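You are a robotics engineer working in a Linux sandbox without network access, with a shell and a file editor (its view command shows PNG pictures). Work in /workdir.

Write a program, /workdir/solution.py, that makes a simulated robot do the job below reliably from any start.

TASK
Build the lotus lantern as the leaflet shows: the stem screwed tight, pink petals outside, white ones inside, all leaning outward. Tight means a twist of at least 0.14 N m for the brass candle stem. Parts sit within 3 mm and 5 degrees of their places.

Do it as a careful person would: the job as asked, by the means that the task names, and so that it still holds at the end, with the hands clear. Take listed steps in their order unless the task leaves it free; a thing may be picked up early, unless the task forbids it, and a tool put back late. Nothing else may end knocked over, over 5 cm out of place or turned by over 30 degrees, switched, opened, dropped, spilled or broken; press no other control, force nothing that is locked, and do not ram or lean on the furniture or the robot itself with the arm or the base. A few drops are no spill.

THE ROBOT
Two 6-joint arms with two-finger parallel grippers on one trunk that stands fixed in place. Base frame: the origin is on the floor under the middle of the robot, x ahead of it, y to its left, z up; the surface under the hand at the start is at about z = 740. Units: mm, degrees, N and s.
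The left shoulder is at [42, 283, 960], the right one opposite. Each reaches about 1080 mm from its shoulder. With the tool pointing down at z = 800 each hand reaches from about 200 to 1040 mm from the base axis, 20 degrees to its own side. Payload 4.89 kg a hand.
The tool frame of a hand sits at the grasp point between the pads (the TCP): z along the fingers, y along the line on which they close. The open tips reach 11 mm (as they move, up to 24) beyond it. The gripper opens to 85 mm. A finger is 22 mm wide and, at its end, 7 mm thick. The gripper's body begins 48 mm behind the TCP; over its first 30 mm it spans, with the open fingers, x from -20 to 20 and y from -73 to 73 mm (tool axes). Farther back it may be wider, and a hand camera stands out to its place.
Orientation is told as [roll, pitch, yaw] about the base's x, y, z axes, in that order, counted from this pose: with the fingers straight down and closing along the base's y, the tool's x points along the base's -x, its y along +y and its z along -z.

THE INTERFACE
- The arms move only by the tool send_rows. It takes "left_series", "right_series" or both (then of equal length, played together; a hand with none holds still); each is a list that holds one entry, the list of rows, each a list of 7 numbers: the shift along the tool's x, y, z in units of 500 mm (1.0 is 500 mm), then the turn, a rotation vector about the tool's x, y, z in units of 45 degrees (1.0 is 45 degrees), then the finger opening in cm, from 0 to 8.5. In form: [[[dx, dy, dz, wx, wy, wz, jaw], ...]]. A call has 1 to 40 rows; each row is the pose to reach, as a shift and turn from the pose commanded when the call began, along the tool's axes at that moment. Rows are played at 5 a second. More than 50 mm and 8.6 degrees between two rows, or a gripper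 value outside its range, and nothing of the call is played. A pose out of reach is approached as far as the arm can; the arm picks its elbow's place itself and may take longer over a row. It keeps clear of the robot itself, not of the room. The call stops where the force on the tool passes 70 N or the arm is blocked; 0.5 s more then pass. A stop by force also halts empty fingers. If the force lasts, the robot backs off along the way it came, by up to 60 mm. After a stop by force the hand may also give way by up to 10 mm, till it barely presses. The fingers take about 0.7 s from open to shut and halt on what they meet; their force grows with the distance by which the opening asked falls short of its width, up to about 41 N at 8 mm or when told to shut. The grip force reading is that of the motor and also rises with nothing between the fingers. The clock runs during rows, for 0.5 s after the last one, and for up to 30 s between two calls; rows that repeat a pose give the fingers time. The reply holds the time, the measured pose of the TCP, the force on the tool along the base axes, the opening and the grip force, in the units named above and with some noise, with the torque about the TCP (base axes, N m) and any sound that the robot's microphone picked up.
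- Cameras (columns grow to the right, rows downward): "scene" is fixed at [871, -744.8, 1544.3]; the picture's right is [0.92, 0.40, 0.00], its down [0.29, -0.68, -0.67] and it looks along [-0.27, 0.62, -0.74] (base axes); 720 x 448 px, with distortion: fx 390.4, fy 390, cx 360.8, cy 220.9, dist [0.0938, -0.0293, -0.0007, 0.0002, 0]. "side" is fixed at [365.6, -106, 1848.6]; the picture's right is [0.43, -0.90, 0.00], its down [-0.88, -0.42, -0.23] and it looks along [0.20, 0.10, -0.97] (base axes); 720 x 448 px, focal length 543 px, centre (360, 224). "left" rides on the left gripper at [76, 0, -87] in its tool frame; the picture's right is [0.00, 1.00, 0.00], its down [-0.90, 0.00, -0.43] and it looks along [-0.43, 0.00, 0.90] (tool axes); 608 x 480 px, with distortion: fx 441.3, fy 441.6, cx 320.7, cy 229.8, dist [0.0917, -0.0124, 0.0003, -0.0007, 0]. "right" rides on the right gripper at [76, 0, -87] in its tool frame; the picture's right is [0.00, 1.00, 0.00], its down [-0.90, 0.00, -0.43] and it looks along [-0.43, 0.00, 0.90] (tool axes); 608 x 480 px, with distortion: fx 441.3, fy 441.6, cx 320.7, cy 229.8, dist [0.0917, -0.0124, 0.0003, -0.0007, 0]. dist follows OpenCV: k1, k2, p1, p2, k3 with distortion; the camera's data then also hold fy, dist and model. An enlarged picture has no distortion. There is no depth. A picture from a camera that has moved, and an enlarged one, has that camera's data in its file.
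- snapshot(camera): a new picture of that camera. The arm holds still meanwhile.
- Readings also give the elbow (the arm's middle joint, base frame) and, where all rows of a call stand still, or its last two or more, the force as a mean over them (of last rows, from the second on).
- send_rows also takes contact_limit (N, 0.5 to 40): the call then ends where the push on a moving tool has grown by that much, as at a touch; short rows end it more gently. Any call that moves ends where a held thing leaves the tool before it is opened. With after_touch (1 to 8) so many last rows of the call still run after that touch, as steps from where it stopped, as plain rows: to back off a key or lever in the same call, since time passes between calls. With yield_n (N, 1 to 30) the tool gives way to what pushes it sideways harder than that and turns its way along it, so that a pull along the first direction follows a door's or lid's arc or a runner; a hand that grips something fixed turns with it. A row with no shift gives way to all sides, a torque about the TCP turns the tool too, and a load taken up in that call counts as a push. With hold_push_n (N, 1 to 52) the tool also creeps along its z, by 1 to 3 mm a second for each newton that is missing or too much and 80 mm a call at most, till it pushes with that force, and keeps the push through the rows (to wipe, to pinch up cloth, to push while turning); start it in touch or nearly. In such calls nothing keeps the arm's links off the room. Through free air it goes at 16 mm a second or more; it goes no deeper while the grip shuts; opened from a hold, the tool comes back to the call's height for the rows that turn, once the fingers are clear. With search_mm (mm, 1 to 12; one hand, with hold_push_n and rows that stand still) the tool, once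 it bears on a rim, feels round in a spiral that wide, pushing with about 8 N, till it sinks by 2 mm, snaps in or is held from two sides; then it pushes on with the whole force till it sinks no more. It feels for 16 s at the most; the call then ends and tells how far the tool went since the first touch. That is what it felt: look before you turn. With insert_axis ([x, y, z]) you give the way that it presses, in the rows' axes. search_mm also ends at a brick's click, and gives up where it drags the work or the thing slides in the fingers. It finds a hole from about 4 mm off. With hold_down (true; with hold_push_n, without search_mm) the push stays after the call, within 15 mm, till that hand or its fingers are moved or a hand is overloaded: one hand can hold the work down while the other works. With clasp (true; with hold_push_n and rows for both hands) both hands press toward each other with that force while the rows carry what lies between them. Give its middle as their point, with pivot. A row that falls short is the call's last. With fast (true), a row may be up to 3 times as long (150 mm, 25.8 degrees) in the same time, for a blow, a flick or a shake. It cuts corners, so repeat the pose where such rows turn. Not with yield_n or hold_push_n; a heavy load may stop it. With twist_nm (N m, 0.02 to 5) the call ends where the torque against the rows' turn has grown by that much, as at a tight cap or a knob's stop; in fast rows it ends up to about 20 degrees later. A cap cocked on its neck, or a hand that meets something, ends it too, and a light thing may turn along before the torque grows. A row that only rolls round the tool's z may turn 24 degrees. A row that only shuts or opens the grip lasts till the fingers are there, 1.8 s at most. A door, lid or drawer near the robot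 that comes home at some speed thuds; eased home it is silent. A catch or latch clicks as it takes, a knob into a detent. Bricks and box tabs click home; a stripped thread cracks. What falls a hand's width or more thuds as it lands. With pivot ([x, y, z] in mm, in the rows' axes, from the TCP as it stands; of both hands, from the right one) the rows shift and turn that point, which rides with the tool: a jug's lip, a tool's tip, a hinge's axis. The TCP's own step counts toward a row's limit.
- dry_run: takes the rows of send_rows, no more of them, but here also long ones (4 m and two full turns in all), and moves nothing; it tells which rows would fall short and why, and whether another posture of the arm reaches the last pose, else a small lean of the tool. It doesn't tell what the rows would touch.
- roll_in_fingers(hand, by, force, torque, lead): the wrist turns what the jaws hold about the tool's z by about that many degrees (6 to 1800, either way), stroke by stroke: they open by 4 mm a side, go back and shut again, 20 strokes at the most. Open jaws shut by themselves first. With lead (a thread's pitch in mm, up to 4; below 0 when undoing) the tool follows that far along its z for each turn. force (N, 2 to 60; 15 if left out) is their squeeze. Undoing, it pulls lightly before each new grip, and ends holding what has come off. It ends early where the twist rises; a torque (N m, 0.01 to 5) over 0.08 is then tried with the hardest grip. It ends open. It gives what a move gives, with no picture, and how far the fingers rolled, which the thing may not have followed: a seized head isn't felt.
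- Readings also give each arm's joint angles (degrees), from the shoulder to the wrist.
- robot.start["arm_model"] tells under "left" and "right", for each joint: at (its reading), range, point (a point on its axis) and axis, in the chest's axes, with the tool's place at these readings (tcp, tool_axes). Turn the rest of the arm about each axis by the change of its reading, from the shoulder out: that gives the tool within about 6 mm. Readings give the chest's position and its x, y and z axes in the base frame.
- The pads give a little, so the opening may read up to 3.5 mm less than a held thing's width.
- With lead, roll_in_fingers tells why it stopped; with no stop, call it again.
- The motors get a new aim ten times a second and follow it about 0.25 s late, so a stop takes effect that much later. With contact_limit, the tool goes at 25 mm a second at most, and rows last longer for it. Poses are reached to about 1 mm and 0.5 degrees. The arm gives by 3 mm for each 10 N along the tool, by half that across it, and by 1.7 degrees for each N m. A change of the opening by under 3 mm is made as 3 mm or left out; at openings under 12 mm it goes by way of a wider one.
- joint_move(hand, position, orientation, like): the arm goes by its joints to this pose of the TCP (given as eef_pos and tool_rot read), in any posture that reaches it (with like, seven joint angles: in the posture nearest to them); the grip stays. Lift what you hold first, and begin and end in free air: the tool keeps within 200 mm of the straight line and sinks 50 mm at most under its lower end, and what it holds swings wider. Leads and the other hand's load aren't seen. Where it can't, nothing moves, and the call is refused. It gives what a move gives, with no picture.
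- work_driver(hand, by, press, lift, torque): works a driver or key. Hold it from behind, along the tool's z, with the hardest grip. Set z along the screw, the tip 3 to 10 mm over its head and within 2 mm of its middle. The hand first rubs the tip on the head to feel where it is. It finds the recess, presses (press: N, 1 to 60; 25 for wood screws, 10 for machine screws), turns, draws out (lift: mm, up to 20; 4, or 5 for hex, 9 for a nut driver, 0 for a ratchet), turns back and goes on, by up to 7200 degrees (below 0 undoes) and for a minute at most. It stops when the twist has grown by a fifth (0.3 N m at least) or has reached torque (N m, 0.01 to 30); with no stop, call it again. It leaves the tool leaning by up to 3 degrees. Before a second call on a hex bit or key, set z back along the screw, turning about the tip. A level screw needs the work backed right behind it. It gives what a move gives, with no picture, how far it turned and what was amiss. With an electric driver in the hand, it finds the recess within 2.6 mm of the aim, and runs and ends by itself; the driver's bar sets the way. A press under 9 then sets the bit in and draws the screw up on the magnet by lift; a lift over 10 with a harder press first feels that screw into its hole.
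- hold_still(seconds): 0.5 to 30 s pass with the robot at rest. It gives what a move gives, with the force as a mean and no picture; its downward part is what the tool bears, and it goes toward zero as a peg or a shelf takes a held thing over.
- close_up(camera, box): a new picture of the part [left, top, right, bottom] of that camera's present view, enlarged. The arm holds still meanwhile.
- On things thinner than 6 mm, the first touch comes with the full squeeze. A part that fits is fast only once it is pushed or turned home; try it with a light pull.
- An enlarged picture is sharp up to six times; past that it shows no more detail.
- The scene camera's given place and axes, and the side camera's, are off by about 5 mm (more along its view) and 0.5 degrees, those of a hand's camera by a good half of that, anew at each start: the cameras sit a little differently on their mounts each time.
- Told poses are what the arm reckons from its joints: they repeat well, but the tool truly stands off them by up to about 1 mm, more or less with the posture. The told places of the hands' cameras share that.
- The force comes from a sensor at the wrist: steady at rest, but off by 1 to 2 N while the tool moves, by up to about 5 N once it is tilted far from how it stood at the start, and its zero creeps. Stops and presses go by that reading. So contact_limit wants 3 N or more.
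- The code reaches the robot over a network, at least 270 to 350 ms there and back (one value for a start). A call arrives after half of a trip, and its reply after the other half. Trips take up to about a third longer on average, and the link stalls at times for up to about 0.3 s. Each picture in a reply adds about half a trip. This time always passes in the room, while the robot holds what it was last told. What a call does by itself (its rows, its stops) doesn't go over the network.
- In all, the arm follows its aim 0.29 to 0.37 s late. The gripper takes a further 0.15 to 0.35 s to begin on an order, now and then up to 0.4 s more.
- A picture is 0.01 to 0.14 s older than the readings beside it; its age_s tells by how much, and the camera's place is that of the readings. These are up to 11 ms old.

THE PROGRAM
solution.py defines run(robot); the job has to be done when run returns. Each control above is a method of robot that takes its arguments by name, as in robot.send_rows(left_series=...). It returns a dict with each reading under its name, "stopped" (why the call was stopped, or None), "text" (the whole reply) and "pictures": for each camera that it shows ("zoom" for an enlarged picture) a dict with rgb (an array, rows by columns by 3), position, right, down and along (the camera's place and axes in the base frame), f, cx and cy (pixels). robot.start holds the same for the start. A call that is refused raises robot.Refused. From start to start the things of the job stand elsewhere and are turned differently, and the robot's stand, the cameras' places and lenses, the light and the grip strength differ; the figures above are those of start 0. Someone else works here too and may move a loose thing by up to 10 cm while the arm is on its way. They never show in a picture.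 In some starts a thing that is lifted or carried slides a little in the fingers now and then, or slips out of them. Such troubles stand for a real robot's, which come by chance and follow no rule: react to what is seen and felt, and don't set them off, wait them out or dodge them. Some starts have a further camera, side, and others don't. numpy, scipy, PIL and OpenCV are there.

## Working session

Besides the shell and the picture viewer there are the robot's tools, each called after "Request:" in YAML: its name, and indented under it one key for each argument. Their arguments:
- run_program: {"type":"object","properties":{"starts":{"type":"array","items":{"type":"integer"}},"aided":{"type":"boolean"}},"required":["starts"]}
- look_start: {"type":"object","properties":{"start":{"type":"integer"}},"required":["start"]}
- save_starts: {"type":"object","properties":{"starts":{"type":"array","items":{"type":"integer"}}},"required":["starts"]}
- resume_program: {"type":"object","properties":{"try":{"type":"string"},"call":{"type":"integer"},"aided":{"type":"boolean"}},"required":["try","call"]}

Start 0 reads:
time_s: 0.0
left_eef_pos: [513.8, 224.6, 1038.9]
left_tool_rot: [0.0, 0.0, 0.0]
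left_ft_force: [0.0, 0.0, 0.0]
left_ft_torque: [0.0, 0.0, 0.0]
left_width: 85.0
left_grip_force: 0.1
left_joint angles: [7.5, -0.3, 0.0, 105.7, 105.4, 90.0, 7.6]
left_elbow: [57.1, 412.9, 1385.1]
right_eef_pos: [568.7, -279.3, 1036.3]
right_tool_rot: [0.0, 0.0, 0.0]
right_ft_force: [0.0, 0.0, 0.0]
right_ft_torque: [0.0, 0.0, 0.0]
right_width: 85.0
right_grip_force: 0.1
right_joint angles: [0.8, 4.5, 0.0, 101.1, 105.6, 90.0, 0.8]
right_elbow: [92.9, -412.9, 1383.8]
chest position: [0.0, 0.1, 959.8]
chest axes: [[1.0, 0.0, 0.0], [0.0, 1.0, 0.0], [0.0, 0.0, 1.0]]
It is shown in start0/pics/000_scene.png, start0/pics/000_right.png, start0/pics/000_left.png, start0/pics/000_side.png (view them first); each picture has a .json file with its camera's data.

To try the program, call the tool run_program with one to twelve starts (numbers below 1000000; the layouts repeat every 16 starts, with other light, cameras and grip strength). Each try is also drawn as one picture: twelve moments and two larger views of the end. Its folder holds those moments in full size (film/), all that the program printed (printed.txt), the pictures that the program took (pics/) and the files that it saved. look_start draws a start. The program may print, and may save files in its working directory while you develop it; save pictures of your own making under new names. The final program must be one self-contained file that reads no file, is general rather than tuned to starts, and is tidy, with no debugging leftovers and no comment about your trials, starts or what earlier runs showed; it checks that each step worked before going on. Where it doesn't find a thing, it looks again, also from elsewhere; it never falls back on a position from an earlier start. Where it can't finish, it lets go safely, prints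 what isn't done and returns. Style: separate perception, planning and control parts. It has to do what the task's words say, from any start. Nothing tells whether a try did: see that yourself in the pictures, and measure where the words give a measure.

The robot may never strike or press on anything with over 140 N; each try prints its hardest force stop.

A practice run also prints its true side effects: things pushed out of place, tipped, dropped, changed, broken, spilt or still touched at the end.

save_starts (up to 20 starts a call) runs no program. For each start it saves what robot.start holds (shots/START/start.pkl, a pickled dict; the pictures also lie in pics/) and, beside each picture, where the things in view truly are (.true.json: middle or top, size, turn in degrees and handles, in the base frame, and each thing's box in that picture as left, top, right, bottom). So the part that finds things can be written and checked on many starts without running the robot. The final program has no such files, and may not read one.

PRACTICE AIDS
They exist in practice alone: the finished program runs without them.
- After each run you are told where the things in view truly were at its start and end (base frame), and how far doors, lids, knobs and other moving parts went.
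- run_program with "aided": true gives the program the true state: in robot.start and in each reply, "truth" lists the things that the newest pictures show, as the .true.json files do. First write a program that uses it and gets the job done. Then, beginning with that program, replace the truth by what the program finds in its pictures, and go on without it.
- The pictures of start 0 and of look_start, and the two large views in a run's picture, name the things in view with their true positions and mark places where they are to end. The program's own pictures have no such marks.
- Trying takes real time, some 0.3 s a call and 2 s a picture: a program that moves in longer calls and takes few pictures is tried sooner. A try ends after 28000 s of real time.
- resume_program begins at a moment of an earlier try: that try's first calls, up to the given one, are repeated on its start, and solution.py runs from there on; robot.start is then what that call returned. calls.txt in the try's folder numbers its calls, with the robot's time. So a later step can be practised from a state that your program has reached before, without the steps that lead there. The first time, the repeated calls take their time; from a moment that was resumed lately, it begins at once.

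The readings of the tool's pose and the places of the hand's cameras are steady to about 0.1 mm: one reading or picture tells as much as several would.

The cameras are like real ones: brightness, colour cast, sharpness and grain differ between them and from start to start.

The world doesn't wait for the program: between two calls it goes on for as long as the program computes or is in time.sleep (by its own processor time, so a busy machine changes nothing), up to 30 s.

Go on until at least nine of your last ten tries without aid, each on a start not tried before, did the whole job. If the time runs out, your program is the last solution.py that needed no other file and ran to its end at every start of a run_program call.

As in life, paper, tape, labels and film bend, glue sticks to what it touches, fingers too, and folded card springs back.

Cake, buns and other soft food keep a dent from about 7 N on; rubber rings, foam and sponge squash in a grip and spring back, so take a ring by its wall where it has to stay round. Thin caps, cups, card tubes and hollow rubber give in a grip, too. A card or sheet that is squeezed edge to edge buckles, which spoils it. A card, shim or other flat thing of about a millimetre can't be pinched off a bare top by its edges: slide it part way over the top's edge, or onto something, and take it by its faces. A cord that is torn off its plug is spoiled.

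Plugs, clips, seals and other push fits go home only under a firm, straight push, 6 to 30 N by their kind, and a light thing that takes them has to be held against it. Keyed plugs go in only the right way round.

```bash
cd /workdir; ls -laR . | head -60; nproc; free -g; python3 -c "import numpy, scipy, cv2, PIL; print(numpy.__version__, scipy.__version__, cv2.__version__, PIL.__version__)"
```

```text
.:
total 16
drwxr-xr-x  4 agent agent 4096 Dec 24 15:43 .
drwxr-xr-x 22 root  root  4096 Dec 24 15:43 ..
drwxr-xr-x  2 agent agent 4096 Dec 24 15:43 pics
drwxr-xr-x  3 agent agent 4096 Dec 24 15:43 start0

./pics:
total 8
drwxr-xr-x 2 agent agent 4096 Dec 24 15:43 .
drwxr-xr-x 4 agent agent 4096 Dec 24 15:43 ..

./start0:
total 12
drwxr-xr-x 3 agent agent 4096 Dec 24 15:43 .
drwxr-xr-x 4 agent agent 4096 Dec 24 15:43 ..
drwxr-xr-x 2 agent agent 4096 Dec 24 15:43 pics

./start0/pics:
total 1708
drwxr-xr-x 2 agent agent   4096 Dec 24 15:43 .
drwxr-xr-x 3 agent agent   4096 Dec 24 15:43 ..
-rw-r--r-- 1 agent agent    269 Jan  1  1970 000_left.json
-rw-r--r-- 1 agent agent 328553 Jan  1  1970 000_left.png
-rw-r--r-- 1 agent agent    275 Jan  1  1970 000_right.json
-rw-r--r-- 1 agent agent 434125 Jan  1  1970 000_right.png
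-rw-r--r-- 1 agent agent    272 Jan  1  1970 000_scene.json
-rw-r--r-- 1 agent agent 448482 Jan  1  1970 000_scene.png
-rw-r--r-- 1 agent agent    196 Jan  1  1970 000_side.json
-rw-r--r-- 1 agent agent 505215 Jan  1  1970 000_side.png
2
               total        used        free      shared  buff/cache   available
Mem:               3           0           3           0           0           3
Swap:              0           0           0
2.3.5 1.16.1 4.12.0 12.3.0
```

View /workdir/start0/pics/000_scene.png

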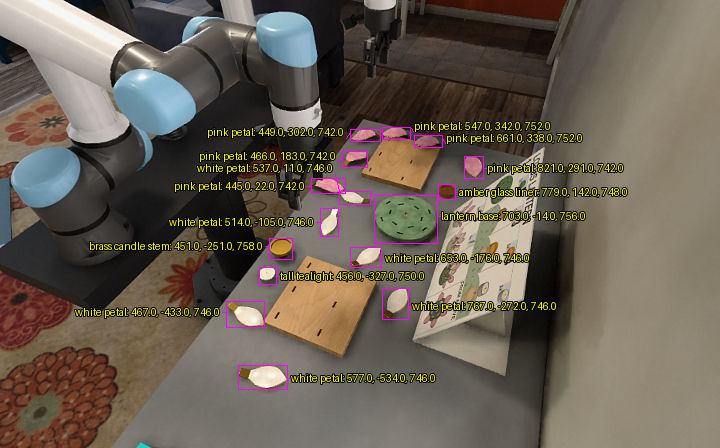

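View /workdir/start0/pics/000_right.png

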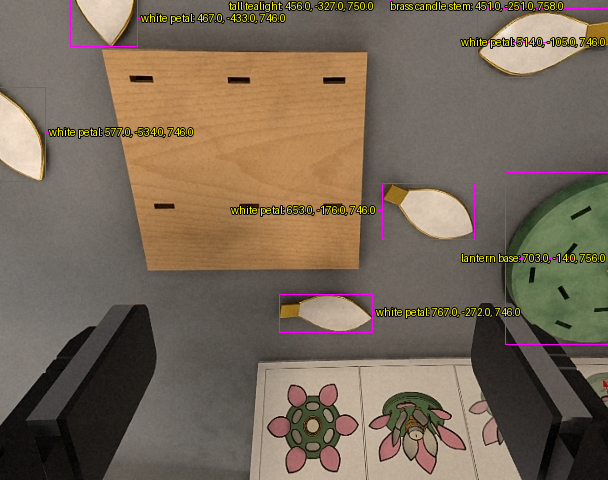

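View /workdir/start0/pics/000_left.png

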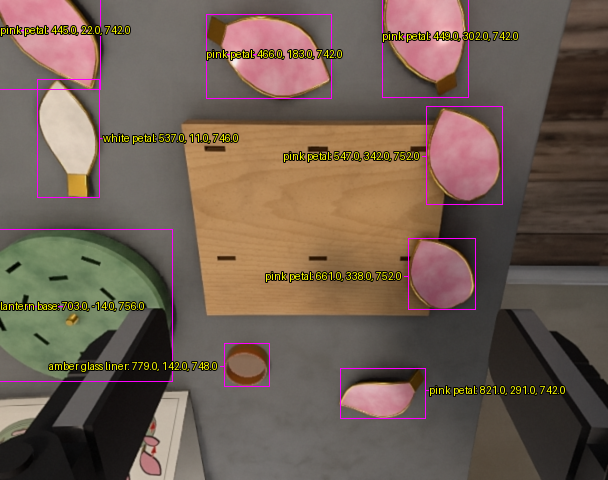

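View /workdir/start0/pics/000_side.png

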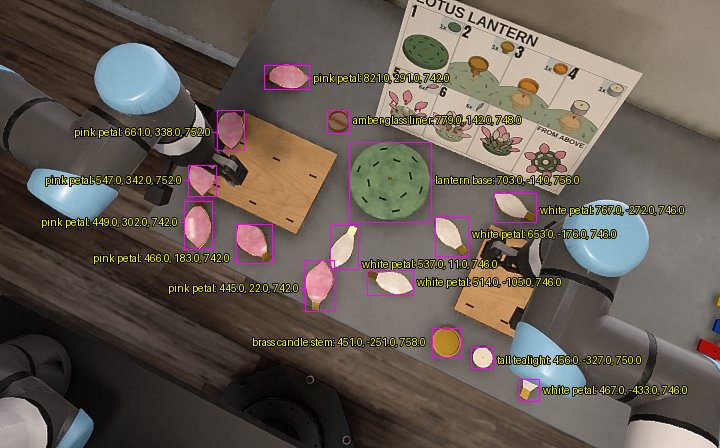

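Request:
save_starts:
  starts: [0,1,2,3,4,5,6,7,8,9,10,11,12,13,14,15]

```text
shots/0: start.pkl, pics/000_scene.true.json, pics/000_right.true.json, pics/000_left.true.json, pics/000_side.true.json
shots/1: start.pkl, pics/000_scene.true.json, pics/000_right.true.json, pics/000_left.true.json, pics/000_side.true.json
shots/2: start.pkl, pics/000_scene.true.json, pics/000_right.true.json, pics/000_left.true.json, pics/000_side.true.json
shots/3: start.pkl, pics/000_scene.true.json, pics/000_right.true.json, pics/000_left.true.json, pics/000_side.true.json
shots/4: start.pkl, pics/000_scene.true.json, pics/000_right.true.json, pics/000_left.true.json, pics/000_side.true.json
shots/5: start.pkl, pics/000_scene.true.json, pics/000_right.true.json, pics/000_left.true.json, pics/000_side.true.json
shots/6: start.pkl, pics/000_scene.true.json, pics/000_right.true.json, pics/000_left.true.json, pics/000_side.true.json
shots/7: start.pkl, pics/000_scene.true.json, pics/000_right.true.json, pics/000_left.true.json, pics/000_side.true.json
shots/8: start.pkl, pics/000_scene.true.json, pics/000_right.true.json, pics/000_left.true.json, pics/000_side.true.json
shots/9: start.pkl, pics/000_scene.true.json, pics/000_right.true.json, pics/000_left.true.json, pics/000_side.true.json
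shots/10: start.pkl, pics/000_scene.true.json, pics/000_right.true.json, pics/000_left.true.json, pics/000_side.true.json
shots/11: start.pkl, pics/000_scene.true.json, pics/000_right.true.json, pics/000_left.true.json, pics/000_side.true.json
shots/12: start.pkl, pics/000_scene.true.json, pics/000_right.true.json, pics/000_left.true.json, pics/000_side.true.json
shots/13: start.pkl, pics/000_scene.true.json, pics/000_right.true.json, pics/000_left.true.json, pics/000_side.true.json
shots/14: start.pkl, pics/000_scene.true.json, pics/000_right.true.json, pics/000_left.true.json, pics/000_side.true.json
shots/15: start.pkl, pics/000_scene.true.json, pics/000_right.true.json, pics/000_left.true.json, pics/000_side.true.json
```

```bash
cd /workdir; cat start0/pics/*.json; ls -R shots | head -40
```

```text
{"position": [437.4, 225.2, 1125.0], "right": [-0.0012, 1.0, 0.0], "down": [0.9026, 0.0011, 0.4305], "along": [0.4305, 0.0006, -0.9026], "f": 441.3, "cx": 320.7, "cy": 229.8, "fy": 441.6, "dist": [0.0917, -0.0124, 0.0003, -0.0007, 0], "model": "radial", "age_s": 0.098}{"position": [493.0, -279.6, 1122.3], "right": [-0.0006, 1.0, -0.0003], "down": [0.9025, 0.0007, 0.4305], "along": [0.4305, -0.0001, -0.9025], "f": 441.3, "cx": 320.7, "cy": 229.8, "fy": 441.6, "dist": [0.0917, -0.0124, 0.0003, -0.0007, 0], "model": "radial", "age_s": 0.096}{"position": [871.0, -744.8, 1544.3], "right": [0.918, 0.3966, 0.0], "down": [0.2933, -0.679, -0.673], "along": [-0.2669, 0.6178, -0.7397], "f": 390.4, "cx": 360.8, "cy": 220.9, "fy": 390.0, "dist": [0.0938, -0.0293, -0.0007, 0.0002, 0], "model": "radial", "age_s": 0.114}{"position": [365.6, -106.0, 1848.6], "right": [0.4334, -0.9012, 0.0], "down": [-0.8779, -0.4222, -0.2262], "along": [0.2038, 0.098, -0.9741], "f": 543.1, "cx": 360.0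, "cy": 224.0, "age_s": 0.099}shots:
0
1
10
11
12
13
14
15
2
3
4
5
6
7
8
9

shots/0:
pics
start.pkl

shots/0/pics:
000_left.json
000_left.png
000_left.true.json
000_right.json
000_right.png
000_right.true.json
000_scene.json
000_scene.png
000_scene.true.json
000_side.json
000_side.png
000_side.true.json

shots/1:
pics
start.pkl
```

```bash
cd /workdir; cat shots/0/pics/000_side.true.json; echo; python3 -c "
import pickle
s=pickle.load(open('shots/0/start.pkl','rb'))
for k,v in s.items():
    if k=='pictures':
        for c,p in v.items(): print(c,{a:(b if a!='rgb' else b.shape) for a,b in p.items()})
    else: print(k,':',v)
"
```

```text
{"time_s": 0.0, "things": [{"name": "lantern base", "centre": [703.0, -14.0, 756.0], "size": [170.0, 170.0, 33.0], "yaw": 96.0, "tilt": 0, "foot_top_z": [740.0, 773.0], "box": [349, 142, 431, 222]}, {"name": "amber glass liner", "centre": [779.0, 142.0, 748.0], "size": [47.0, 47.0, 16.0], "yaw": 57.0, "tilt": 0, "foot_top_z": [740.0, 756.0], "box": [327, 110, 349, 133]}, {"name": "tall tealight", "centre": [456.0, -327.0, 750.0], "size": [38.0, 38.0, 20.0], "yaw": -15.0, "tilt": 0, "foot_top_z": [740.0, 760.0], "box": [471, 347, 493, 368]}, {"name": "pink petal", "centre": [661.0, 338.0, 752.0], "size": [54.0, 69.0, 75.0], "yaw": 120.0, "tilt": 35, "foot_top_z": [702.0, 803.0], "box": [217, 110, 244, 150]}, {"name": "pink petal", "centre": [821.0, 291.0, 742.0], "size": [54.0, 69.0, 75.0], "yaw": -153.0, "tilt": 48, "foot_top_z": [691.0, 792.0], "box": [264, 65, 309, 89]}, {"name": "pink petal", "centre": [445.0, 22.0, 742.0], "size": [54.0, 69.0, 75.0], "yaw": -72.0, "tilt": 48, "foot_top_z": [691.0, 792.0], "box": [305, 260, 334, 311]}, {"name": "pink petal", "centre": [466.0, 183.0, 742.0], "size": [54.0, 69.0, 75.0], "yaw": -22.0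, "tilt": 48, "foot_top_z": [691.0, 792.0], "box": [236, 224, 272, 263]}, {"name": "pink petal", "centre": [449.0, 302.0, 742.0], "size": [54.0, 69.0, 75.0], "yaw": 119.0, "tilt": 48, "foot_top_z": [691.0, 792.0], "box": [184, 201, 212, 249]}, {"name": "pink petal", "centre": [547.0, 342.0, 752.0], "size": [54.0, 69.0, 75.0], "yaw": 118.0, "tilt": 35, "foot_top_z": [702.0, 803.0], "box": [188, 165, 216, 196]}, {"name": "white petal", "centre": [537.0, 11.0, 746.0], "size": [42.0, 25.0, 93.0], "yaw": -92.0, "tilt": 109, "foot_top_z": [718.0, 773.0], "box": [330, 225, 358, 269]}, {"name": "white petal", "centre": [467.0, -433.0, 746.0], "size": [42.0, 25.0, 93.0], "yaw": 84.0, "tilt": 109, "foot_top_z": [718.0, 773.0], "box": [519, 379, 539, 401]}, {"name": "white petal", "centre": [577.0, -534.0, 746.0], "size": [42.0, 25.0, 93.0], "yaw": 105.0, "tilt": 109, "foot_top_z": [718.0, 773.0]}, {"name": "white petal", "centre": [767.0, -272.0, 746.0], "size": [42.0, 25.0, 93.0], "yaw": 170.0, "tilt": 109, "foot_top_z": [718.0, 773.0], "box": [494, 193, 536, 222]}, {"name": "white petal", "centre": [514.0, -105.0, 746.0], "size": [42.0, 25.0, 93.0], "yaw": 7.0, "tilt": 109, "foot_top_z": [718.0, 773.0], "box": [367, 270, 413, 295]}, {"name": "white petal", "centre": [653.0, -176.0, 746.0], "size": [42.0, 25.0, 93.0], "yaw": 152.0, "tilt": 109, "foot_top_z": [718.0, 773.0], "box": [435, 217, 468, 256]}, {"name": "brass candle stem", "centre": [451.0, -251.0, 758.0], "size": [55.0, 55.0, 36.0], "yaw": -130.0, "tilt": 0, "foot_top_z": [740.0, 776.0], "box": [432, 328, 461, 357]}]}
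stopped : None
text : time_s: 0.0
left_eef_pos: [513.8, 224.6, 1038.9]
left_tool_rot: [0.0, 0.0, 0.0]
left_ft_force: [0.0, 0.0, 0.0]
left_ft_torque: [0.0, 0.0, 0.0]
left_width: 85.0
left_grip_force: 0.1
left_joint angles: [7.5, -0.3, 0.0, 105.7, 105.4, 90.0, 7.6]
left_elbow: [57.1, 412.9, 1385.1]
right_eef_pos: [568.7, -279.3, 1036.3]
right_tool_rot: [0.0, 0.0, 0.0]
right_ft_force: [0.0, 0.0, 0.0]
right_ft_torque: [0.0, 0.0, 0.0]
right_width: 85.0
right_grip_force: 0.1
right_joint angles: [0.8, 4.5, 0.0, 101.1, 105.6, 90.0, 0.8]
right_elbow: [92.9, -412.9, 1383.8]
chest position: [0.0, 0.1, 959.8]
chest axes: [[1.0, 0.0, 0.0], [0.0, 1.0, 0.0], [0.0, 0.0, 1.0]]
time_s : 0.0
left_eef_pos : [513.8, 224.6, 1038.9]
left_tool_rot : [0.0, 0.0, 0.0]
left_ft_force : [0.0, 0.0, 0.0]
left_ft_torque : [0.0, 0.0, 0.0]
left_width : 85.0
left_grip_force : 0.1
left_joint angles : [7.5, -0.3, 0.0, 105.7, 105.4, 90.0, 7.6]
left_elbow : [57.1, 412.9, 1385.1]
right_eef_pos : [568.7, -279.3, 1036.3]
right_tool_rot : [0.0, 0.0, 0.0]
right_ft_force : [0.0, 0.0, 0.0]
right_ft_torque : [0.0, 0.0, 0.0]
right_width : 85.0
right_grip_force : 0.1
right_joint angles : [0.8, 4.5, 0.0, 101.1, 105.6, 90.0, 0.8]
right_elbow : [92.9, -412.9, 1383.8]
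chest position : [0.0, 0.1, 959.8]
chest axes : [[1.0, 0.0, 0.0], [0.0, 1.0, 0.0], [0.0, 0.0, 1.0]]
scene {'position': array([ 871. , -744.8, 1544.3]), 'right': array([0.918 , 0.3966, 0.    ]), 'down': array([ 0.2933, -0.679 , -0.673 ]), 'along': array([-0.2669,  0.6178, -0.7397]), 'f': 390.4, 'cx': 360.8, 'cy': 220.9, 'fy': 390.0, 'dist': array([ 0.0938, -0.0293, -0.0007,  0.0002,  0.    ]), 'model': 'radial', 'age_s': 0.114, 'rgb': (448, 720, 3)}
right {'position': array([ 493. , -279.6, 1122.3]), 'right': array([-6.e-04,  1.e+00, -3.e-04]), 'down': array([9.025e-01, 7.000e-04, 4.305e-01]), 'along': array([ 4.305e-01, -1.000e-04, -9.025e-01]), 'f': 441.3, 'cx': 320.7, 'cy': 229.8, 'fy': 441.6, 'dist': array([ 0.0917, -0.0124,  0.0003, -0.0007,  0.    ]), 'model': 'radial', 'age_s': 0.096, 'rgb': (480, 608, 3)}
left {'position': array([ 437.4,  225.2, 1125. ]), 'right': array([-0.0012,  1.    ,  0.    ]), 'down': array([0.9026, 0.0011, 0.4305]), 'along': array([ 4.305e-01,  6.000e-04, -9.026e-01]), 'f': 441.3, 'cx': 320.7, 'cy': 229.8, 'fy': 441.6, 'dist': array([ 0.0917, -0.0124,  0.0003, -0.0007,  0.    ]), 'model': 'radial', 'age_s': 0.098, 'rgb': (480, 608, 3)}
side {'position': array([ 365.6, -106. , 1848.6]), 'right': array([ 0.4334, -0.9012,  0.    ]), 'down': array([-0.8779, -0.4222, -0.2262]), 'along': array([ 0.2038,  0.098 , -0.9741]), 'f': 543.1, 'cx': 360.0, 'cy': 224.0, 'age_s': 0.099, 'rgb': (448, 720, 3)}
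arm_model : {'left': {'at': [7.54, -0.34, 0.0, 105.74, 105.4, 89.99, 7.57], 'range': [[-170.0, 170.0], [-95.0, 112.0], [0.0, 0.0], [2.0, 164.0], [-66.0, 273.0], [-170.0, 170.0], [-175.0, 175.0]], 'point': [[60.0, 420.0, 0.0], [41.9, 283.2, 0.0], [41.9, 283.2, 0.0], [56.6, 413.4, 425.0], [431.2, 363.8, 320.9], [414.6, 237.9, 320.9], [513.7, 224.7, 220.9]], 'axis': [[0.0, 0.0, -1.0], [0.1312, 0.9914, 0.0], [0.0, 0.0, 0.0], [0.1312, 0.9914, 0.0], [-0.1312, -0.9914, 0.0], [0.9914, -0.1312, 0.0001], [-0.0001, 0.0003, 1.0]], 'slides': [False, False, False, False, False, False, False], 'tcp': [513.7, 224.7, 78.9], 'tool_axes': [[-1.0, -0.0005, -0.0001], [-0.0005, 1.0, -0.0003], [0.0001, -0.0003, -1.0]]}, 'right': {'at': [0.78, 4.45, 0.0, 101.14, 105.6, 90.04, 0.78], 'range': [[-170.0, 170.0], [-95.0, 112.0], [0.0, 0.0], [2.0, 164.0], [-66.0, 273.0], [-170.0, 170.0], [-175.0, 175.0]], 'point': [[60.0, -420.0, 0.0], [58.1, -282.0, 0.0], [58.1, -282.0, 0.0], [92.9, -412.6, 423.7], [470.5, -407.4, 318.4], [468.7, -280.5, 318.4], [568.7, -279.2, 218.4]], 'axis': [[0.0, 0.0, 1.0], [-0.0135, 0.9999, 0.0], [0.0, 0.0, 0.0], [-0.0135, 0.9999, 0.0], [0.0135, -0.9999, 0.0], [-0.9999, -0.0135, -0.0001], [0.0001, -0.0006, -1.0]], 'slides': [False, False, False, False, False, False, False], 'tcp': [568.7, -279.3, 76.3], 'tool_axes': [[-1.0, 0.0001, -0.0001], [0.0001, 1.0, -0.0006], [0.0001, -0.0006, -1.0]]}}
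```

```bash
cd /workdir; mkdir -p v; python3 -c "
import cv2,numpy as np
for cam in ['scene','side']:
  for g in range(4):
    ims=[cv2.imread(f'shots/{i}/pics/000_{cam}.png') for i in range(4*g,4*g+4)]
    cv2.imwrite(f'v/{cam}{g}.png',np.vstack([np.hstack(ims[:2]),np.hstack(ims[2:])]))
"
```

```text
(no output)
```

View /workdir/v/scene0.png

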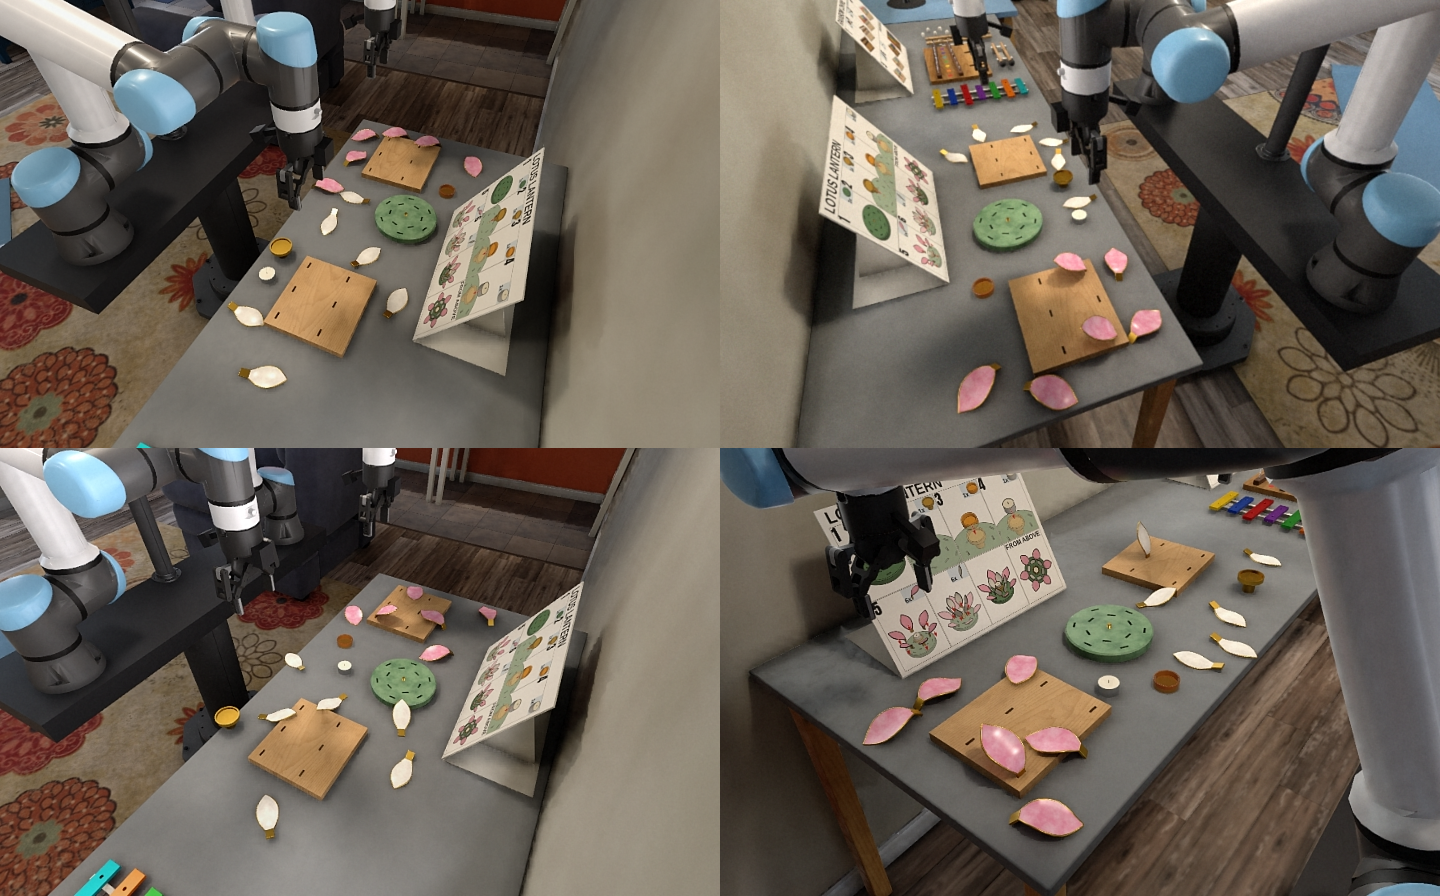

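View /workdir/v/side0.png

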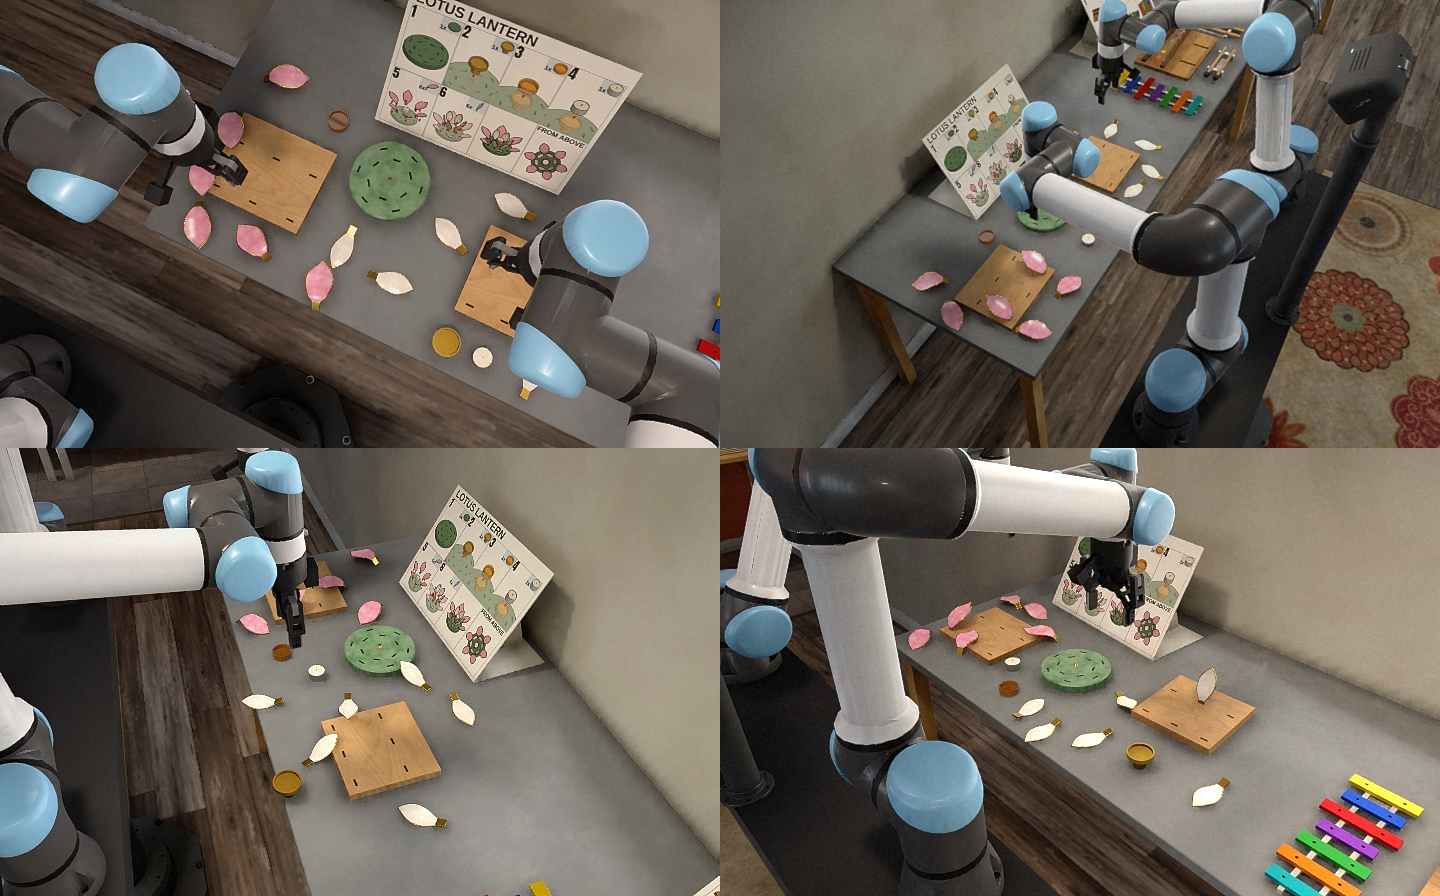

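```bash
cd /workdir; python3 -c "
import json,glob,pickle
for i in range(16):
    th={}
    for f in glob.glob(f'shots/{i}/pics/*.true.json'):
        for t in json.load(open(f))['things']:
            th[(t['name'],tuple(t['centre']))]=t
    s=pickle.load(open(f'shots/{i}/start.pkl','rb'))
    print('==',i,s['left_eef_pos'],s['right_eef_pos'],s['chest position'],list(s['pictures']),'scene',s['pictures']['scene']['position'], 'f',s['pictures']['left']['f'],s['pictures']['right']['f'])
    out=[]
    for k in sorted(th):
        t=th[k]; out.append('%s(%d,%d,%d y%d t%d)'%(t['name'].split()[0][:2]+t['name'].split()[-1][:2],*t['centre'],t['yaw'],t['tilt']))
    print(' '.join(out))
    if i<16: print('   ',{t['name']:t['size'] for t in th.values()}) if i%4==0 else None
"
```

```text
== 0 [513.8, 224.6, 1038.9] [568.7, -279.3, 1036.3] [0.0, 0.1, 959.8] ['scene', 'right', 'left', 'side'] scene [ 871.  -744.8 1544.3] f 441.3 441.3
amli(779,142,748 y57 t0) brst(451,-251,758 y-130 t0) laba(703,-14,756 y96 t0) pipe(445,22,742 y-72 t48) pipe(449,302,742 y119 t48) pipe(466,183,742 y-22 t48) pipe(547,342,752 y118 t35) pipe(661,338,752 y120 t35) pipe(821,291,742 y-153 t48) tate(456,-327,750 y-15 t0) whpe(467,-433,746 y84 t109) whpe(514,-105,746 y7 t109) whpe(537,11,746 y-92 t109) whpe(577,-534,746 y105 t109) whpe(653,-176,746 y152 t109) whpe(767,-272,746 y170 t109)
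    {'lantern base': [170.0, 170.0, 33.0], 'amber glass liner': [47.0, 47.0, 16.0], 'tall tealight': [38.0, 38.0, 20.0], 'pink petal': [54.0, 69.0, 75.0], 'white petal': [42.0, 25.0, 93.0], 'brass candle stem': [55.0, 55.0, 36.0]}
== 1 [534.0, 170.6, 1040.9] [633.7, -363.0, 985.6] [-0.1, -0.0, 960.2] ['scene', 'right', 'left', 'side'] scene [ 747.4  747.7 1500.3] f 441.3 441.3
amli(761,152,748 y-31 t0) brst(487,-133,758 y154 t0) laba(667,-20,756 y39 t0) pipe(459,183,742 y166 t48) pipe(468,352,742 y117 t48) pipe(571,184,781 y-90 t4) pipe(571,356,781 y-90 t4) pipe(688,419,742 y54 t48) pipe(805,365,742 y-53 t48) tate(490,14,750 y20 t0) whpe(451,-345,746 y71 t109) whpe(465,-248,746 y162 t109) whpe(467,-49,746 y90 t109) whpe(519,-455,746 y98 t109) whpe(666,-467,746 y-174 t109) whpe(756,-367,746 y-136 t109)
== 2 [557.2, 207.3, 1043.1] [514.0, -224.9, 1058.5] [0.1, -0.0, 960.1] ['scene', 'right', 'left', 'side'] scene [1022.6 -706.1 1517.9] f 441.3 441.3
amli(543,60,748 y171 t0) brst(461,-332,758 y-156 t0) laba(764,-13,756 y-89 t0) pipe(498,186,742 y-138 t48) pipe(607,198,781 y-91 t4) pipe(623,377,752 y-157 t35) pipe(727,279,752 y75 t35) pipe(796,142,742 y130 t48) pipe(864,396,742 y30 t48) tate(601,-38,750 y111 t0) whpe(464,-80,745 y-116 t114) whpe(547,-261,754 y113 t90) whpe(638,-161,752 y-17 t93) whpe(684,-467,746 y-134 t109) whpe(811,-121,755 y-154 t88) whpe(873,-243,746 y2 t109)
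== 3 [730.0, 315.6, 987.7] [534.8, -276.9, 1030.3] [0.1, 0.0, 960.1] ['scene', 'right', 'left', 'side'] scene [ 134.1  689.8 1392.6] f 441.3 441.3
amli(484,-10,748 y127 t0) brst(510,-393,758 y23 t0) laba(647,-65,756 y-90 t0) pipe(463,338,742 y123 t48) pipe(536,230,752 y-62 t35) pipe(571,306,781 y-90 t4) pipe(699,125,752 y28 t35) pipe(774,349,742 y-7 t48) pipe(781,249,742 y180 t48) tate(555,64,750 y-69 t0) whpe(440,-181,746 y-92 t110) whpe(472,-100,746 y97 t109) whpe(498,-272,746 y-107 t109) whpe(544,-539,746 y-94 t109) whpe(643,-232,751 y-27 t94) whpe(762,-362,792 y-86 t4)
== 4 [554.0, 86.3, 1066.8] [624.5, -483.7, 1020.6] [-0.1, 0.0, 959.9] ['scene', 'right', 'left', 'side'] scene [  20.1  620.6 1400.7] f 441.3 441.3
amli(328,65,748 y98 t0) brst(410,-10,758 y100 t0) laba(547,-115,756 y-90 t0) pipe(356,178,742 y-106 t48) pipe(359,294,742 y-10 t48) pipe(370,-108,742 y-81 t48) pipe(471,84,781 y-90 t4) pipe(523,262,753 y138 t36) pipe(640,72,742 y-3 t48) tate(536,-249,750 y5 t0) whpe(311,-196,745 y-118 t114) whpe(352,-411,746 y8 t109) whpe(365,-308,746 y-85 t109) whpe(398,-535,746 y54 t109) whpe(443,-240,746 y-94 t109) whpe(687,-466,746 y-4 t109)
    {'lantern base': [170.0, 170.0, 33.0], 'amber glass liner': [47.0, 47.0, 16.0], 'tall tealight': [38.0, 38.0, 20.0], 'pink petal': [54.0, 69.0, 75.0], 'white petal': [42.0, 25.0, 93.0], 'brass candle stem': [55.0, 55.0, 36.0]}
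== 5 [608.7, 131.9, 1004.3] [521.2, -340.5, 1040.5] [0.1, -0.1, 960.1] ['scene', 'right', 'left', 'side'] scene [ 134.9 -734.1 1459.4] f 441.3 441.3
amli(425,10,748 y-35 t0) brst(443,-152,758 y41 t0) laba(596,-88,756 y-90 t0) pipe(332,-23,742 y15 t48) pipe(371,128,742 y-175 t48) pipe(417,289,744 y-54 t50) pipe(531,279,752 y138 t35) pipe(656,91,742 y3 t48) pipe(709,300,742 y-49 t48) tate(321,-198,750 y-9 t0) whpe(353,-384,746 y-4 t109) whpe(357,-301,746 y-109 t109) whpe(365,-477,746 y35 t109) whpe(450,-464,792 y-90 t4) whpe(572,-238,746 y-151 t109) whpe(692,-382,746 y120 t109)
== 6 [666.1, 287.6, 992.2] [699.0, -297.1, 1031.6] [-0.1, -0.1, 959.9] ['scene', 'right', 'left', 'side'] scene [ 292.8 -857.6 1473.2] f 441.3 441.3
amli(392,-7,748 y107 t0) brst(387,-178,758 y80 t0) laba(556,-104,756 y99 t0) pipe(360,231,742 y-101 t48) pipe(402,138,752 y-69 t35) pipe(410,327,752 y-133 t35) pipe(573,324,752 y-161 t35) pipe(632,55,742 y-39 t48) pipe(717,259,742 y26 t48) tate(383,-97,750 y8 t0) whpe(321,-308,746 y-25 t105) whpe(327,-358,746 y89 t106) whpe(384,-488,746 y-148 t109) whpe(389,-343,746 y177 t109) whpe(543,57,746 y13 t109) whpe(578,-502,746 y-92 t109)
== 7 [571.2, 216.8, 1002.5] [645.6, -282.3, 988.9] [-0.1, 0.1, 960.2] ['scene', 'right', 'left', 'side'] scene [ 353.5 -809.8 1963.3] f 441.3 441.3
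amli(415,103,748 y93 t0) brst(392,-58,758 y-6 t0) laba(547,35,756 y-90 t0) pipe(365,317,742 y-43 t48) pipe(506,192,752 y-44 t35) pipe(527,457,742 y79 t48) pipe(627,193,742 y-179 t48) pipe(649,295,742 y157 t48) pipe(674,434,742 y-19 t48) tate(354,37,750 y-100 t0) whpe(316,-133,746 y176 t109) whpe(338,-233,746 y113 t109) whpe(363,-298,746 y153 t109) whpe(364,-155,746 y-102 t105) whpe(537,-420,746 y-122 t109) whpe(632,-128,746 y-1 t109)
== 8 [574.4, 204.1, 1044.4] [603.1, -337.6, 1069.5] [-0.1, 0.1, 960.0] ['scene', 'right', 'left', 'side'] scene [ 267.6  756.7 1400.2] f 441.3 441.3
amli(563,93,748 y-153 t0) brst(531,-87,758 y-100 t0) laba(717,26,756 y7 t0) pipe(482,275,742 y-169 t48) pipe(530,180,742 y0 t48) pipe(581,294,752 y-68 t35) pipe(726,270,781 y-90 t4) pipe(865,257,742 y-178 t48) pipe(904,358,742 y-88 t48) tate(524,-8,750 y98 t0) whpe(462,-182,746 y-128 t105) whpe(486,-369,746 y7 t109) whpe(515,-216,750 y-55 t110) whpe(610,-483,746 y119 t109) whpe(636,-113,746 y-152 t109) whpe(808,-112,746 y97 t109)
    {'lantern base': [170.0, 170.0, 33.0], 'amber glass liner': [47.0, 47.0, 16.0], 'tall tealight': [38.0, 38.0, 20.0], 'pink petal': [54.0, 69.0, 75.0], 'white petal': [42.0, 25.0, 93.0], 'brass candle stem': [55.0, 55.0, 36.0]}
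== 9 [548.3, 116.0, 1060.3] [564.3, -373.0, 1071.7] [0.2, 0.0, 960.0] ['scene', 'right', 'left', 'side'] scene [ 962.1  528.9 1576. ] f 441.3 441.3
amli(496,-106,748 y131 t0) brst(602,-234,758 y-151 t0) laba(638,-85,756 y178 t0) pipe(491,23,742 y-156 t48) pipe(513,289,742 y122 t48) pipe(611,70,781 y-93 t4) pipe(615,156,781 y-93 t4) pipe(647,238,753 y156 t36) pipe(819,46,742 y-129 t48) tate(501,112,750 y45 t0) whpe(509,-398,746 y-154 t109) whpe(511,-282,746 y-162 t109) whpe(533,-474,752 y101 t93) whpe(578,-568,746 y81 t109) whpe(736,-226,746 y78 t109) whpe(896,-336,746 y-83 t109)
== 10 [612.5, 241.9, 1069.4] [691.9, -342.2, 990.8] [0.1, 0.1, 960.0] ['scene', 'right', 'left', 'side'] scene [  96.3  353.3 1680.4] f 441.3 441.3
amli(469,131,748 y60 t0) brst(433,-108,758 y-142 t0) laba(701,-135,756 y91 t0) pipe(469,328,742 y-92 t48) pipe(579,127,752 y-21 t35) pipe(592,306,752 y-161 t35) pipe(701,333,753 y-174 t36) pipe(723,64,742 y58 t48) pipe(771,231,752 y180 t35) tate(558,-22,750 y72 t0) whpe(468,-310,746 y1 t109) whpe(486,-388,752 y100 t93) whpe(552,-149,746 y133 t109) whpe(597,-555,746 y16 t109) whpe(772,-516,746 y-53 t109) whpe(775,-320,746 y-60 t109)
== 11 [689.3, 414.3, 1037.0] [609.9, -209.9, 1000.6] [0.2, -0.1, 960.2] ['scene', 'right', 'left', 'side'] scene [ 824.3 -635.2 1568.8] f 441.3 441.3
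amli(479,183,748 y-139 t0) brst(397,-67,758 y67 t0) laba(641,31,756 y-21 t0) pipe(391,235,742 y-151 t48) pipe(447,341,742 y20 t48) pipe(597,195,781 y-96 t4) pipe(599,388,752 y163 t35) pipe(727,218,752 y28 t35) pipe(798,343,742 y-119 t48) tate(438,15,750 y46 t0) whpe(393,-178,746 y12 t109) whpe(418,-313,746 y96 t109) whpe(494,-437,746 y96 t109) whpe(498,-148,746 y139 t109) whpe(602,-450,746 y87 t109) whpe(605,-364,792 y-90 t4)
== 12 [602.0, 174.4, 1051.4] [725.8, -348.6, 999.1] [0.1, -0.0, 959.9] ['scene', 'right', 'left', 'side'] scene [ 885.   578.6 1557.6] f 441.3 441.3
amli(477,-26,748 y-78 t0) brst(413,-187,758 y31 t0) laba(644,-9,756 y-6 t0) pipe(400,198,742 y-133 t48) pipe(436,376,742 y93 t48) pipe(629,276,752 y97 t35) pipe(632,370,742 y-51 t48) pipe(644,140,752 y95 t35) pipe(738,250,742 y-86 t48) tate(508,60,750 y160 t0) whpe(375,-377,746 y0 t109) whpe(428,-370,746 y-1 t109) whpe(493,-120,746 y-161 t109) whpe(517,-463,753 y168 t91) whpe(590,-167,746 y113 t109) whpe(777,-308,746 y93 t109)
    {'lantern base': [170.0, 170.0, 33.0], 'amber glass liner': [47.0, 47.0, 16.0], 'tall tealight': [38.0, 38.0, 20.0], 'pink petal': [54.0, 69.0, 75.0], 'white petal': [42.0, 25.0, 93.0], 'brass candle stem': [55.0, 55.0, 36.0]}
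== 13 [698.5, 395.0, 1035.1] [550.7, -103.2, 1086.1] [-0.0, 0.0, 960.0] ['scene', 'right', 'left', 'side'] scene [  -7.2 -834.5 1429.5] f 441.3 441.3
amli(311,128,748 y-40 t0) brst(396,-7,758 y28 t0) laba(561,-10,756 y-163 t0) pipe(289,218,742 y-150 t48) pipe(313,315,742 y157 t48) pipe(421,270,781 y-90 t4) pipe(554,188,752 y123 t35) pipe(569,322,752 y73 t35) pipe(678,337,742 y47 t48) tate(302,-142,750 y42 t0) whpe(311,-208,746 y120 t109) whpe(324,-5,746 y160 t109) whpe(335,-298,752 y72 t93) whpe(415,85,746 y-165 t109) whpe(469,-480,746 y-138 t109) whpe(505,-290,792 y-90 t4)
== 14 [693.8, 282.6, 1045.4] [532.3, -175.7, 1088.7] [-0.0, -0.1, 960.1] ['scene', 'right', 'left', 'side'] scene [  87.4 -763.1 1423.6] f 441.3 441.3
amli(459,70,748 y-59 t0) brst(412,-81,758 y99 t0) laba(597,-15,756 y-90 t0) pipe(392,197,742 y59 t48) pipe(409,402,742 y47 t48) pipe(521,356,781 y-90 t4) pipe(635,416,742 y-111 t48) pipe(683,140,742 y105 t48) pipe(683,248,752 y128 t35) tate(544,117,750 y41 t0) whpe(386,-360,746 y116 t109) whpe(402,-251,746 y143 t109) whpe(409,-155,746 y-155 t109) whpe(433,-495,746 y-103 t109) whpe(703,-141,746 y171 t109) whpe(777,-293,746 y150 t109)
== 15 [535.5, 163.1, 1050.0] [692.0, -358.9, 1001.7] [-0.0, 0.1, 960.1] ['scene', 'right', 'left', 'side'] scene [1071.4  323.2 1679. ] f 441.3 441.3
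amli(557,196,748 y-130 t0) brst(607,-112,758 y101 t0) laba(747,-115,756 y-90 t0) pipe(562,302,742 y11 t48) pipe(635,34,742 y-110 t48) pipe(681,262,752 y166 t35) pipe(745,26,742 y-93 t48) pipe(807,241,752 y97 t35) pipe(895,26,742 y112 t48) tate(539,-19,750 y-179 t0) whpe(541,-282,746 y50 t109) whpe(591,-462,752 y81 t92) whpe(636,-207,746 y-173 t109) whpe(773,-580,746 y8 t109) whpe(868,-140,746 y-57 t109) whpe(889,-323,746 y28 t109)
```

```bash
cd /workdir; python3 -c "
import cv2,numpy as np
for g in range(4):
    rows=[]
    for i in range(4*g,4*g+4,2):
        rows.append(np.hstack([cv2.imread(f'shots/{j}/pics/000_{c}.png') for j in (i,i+1) for c in ['right','left']]))
    cv2.imwrite(f'v/hand{g}.png',cv2.resize(np.vstack(rows),None,fx=0.8,fy=0.8,interpolation=cv2.INTER_AREA))
"
```

```text
(no output)
```

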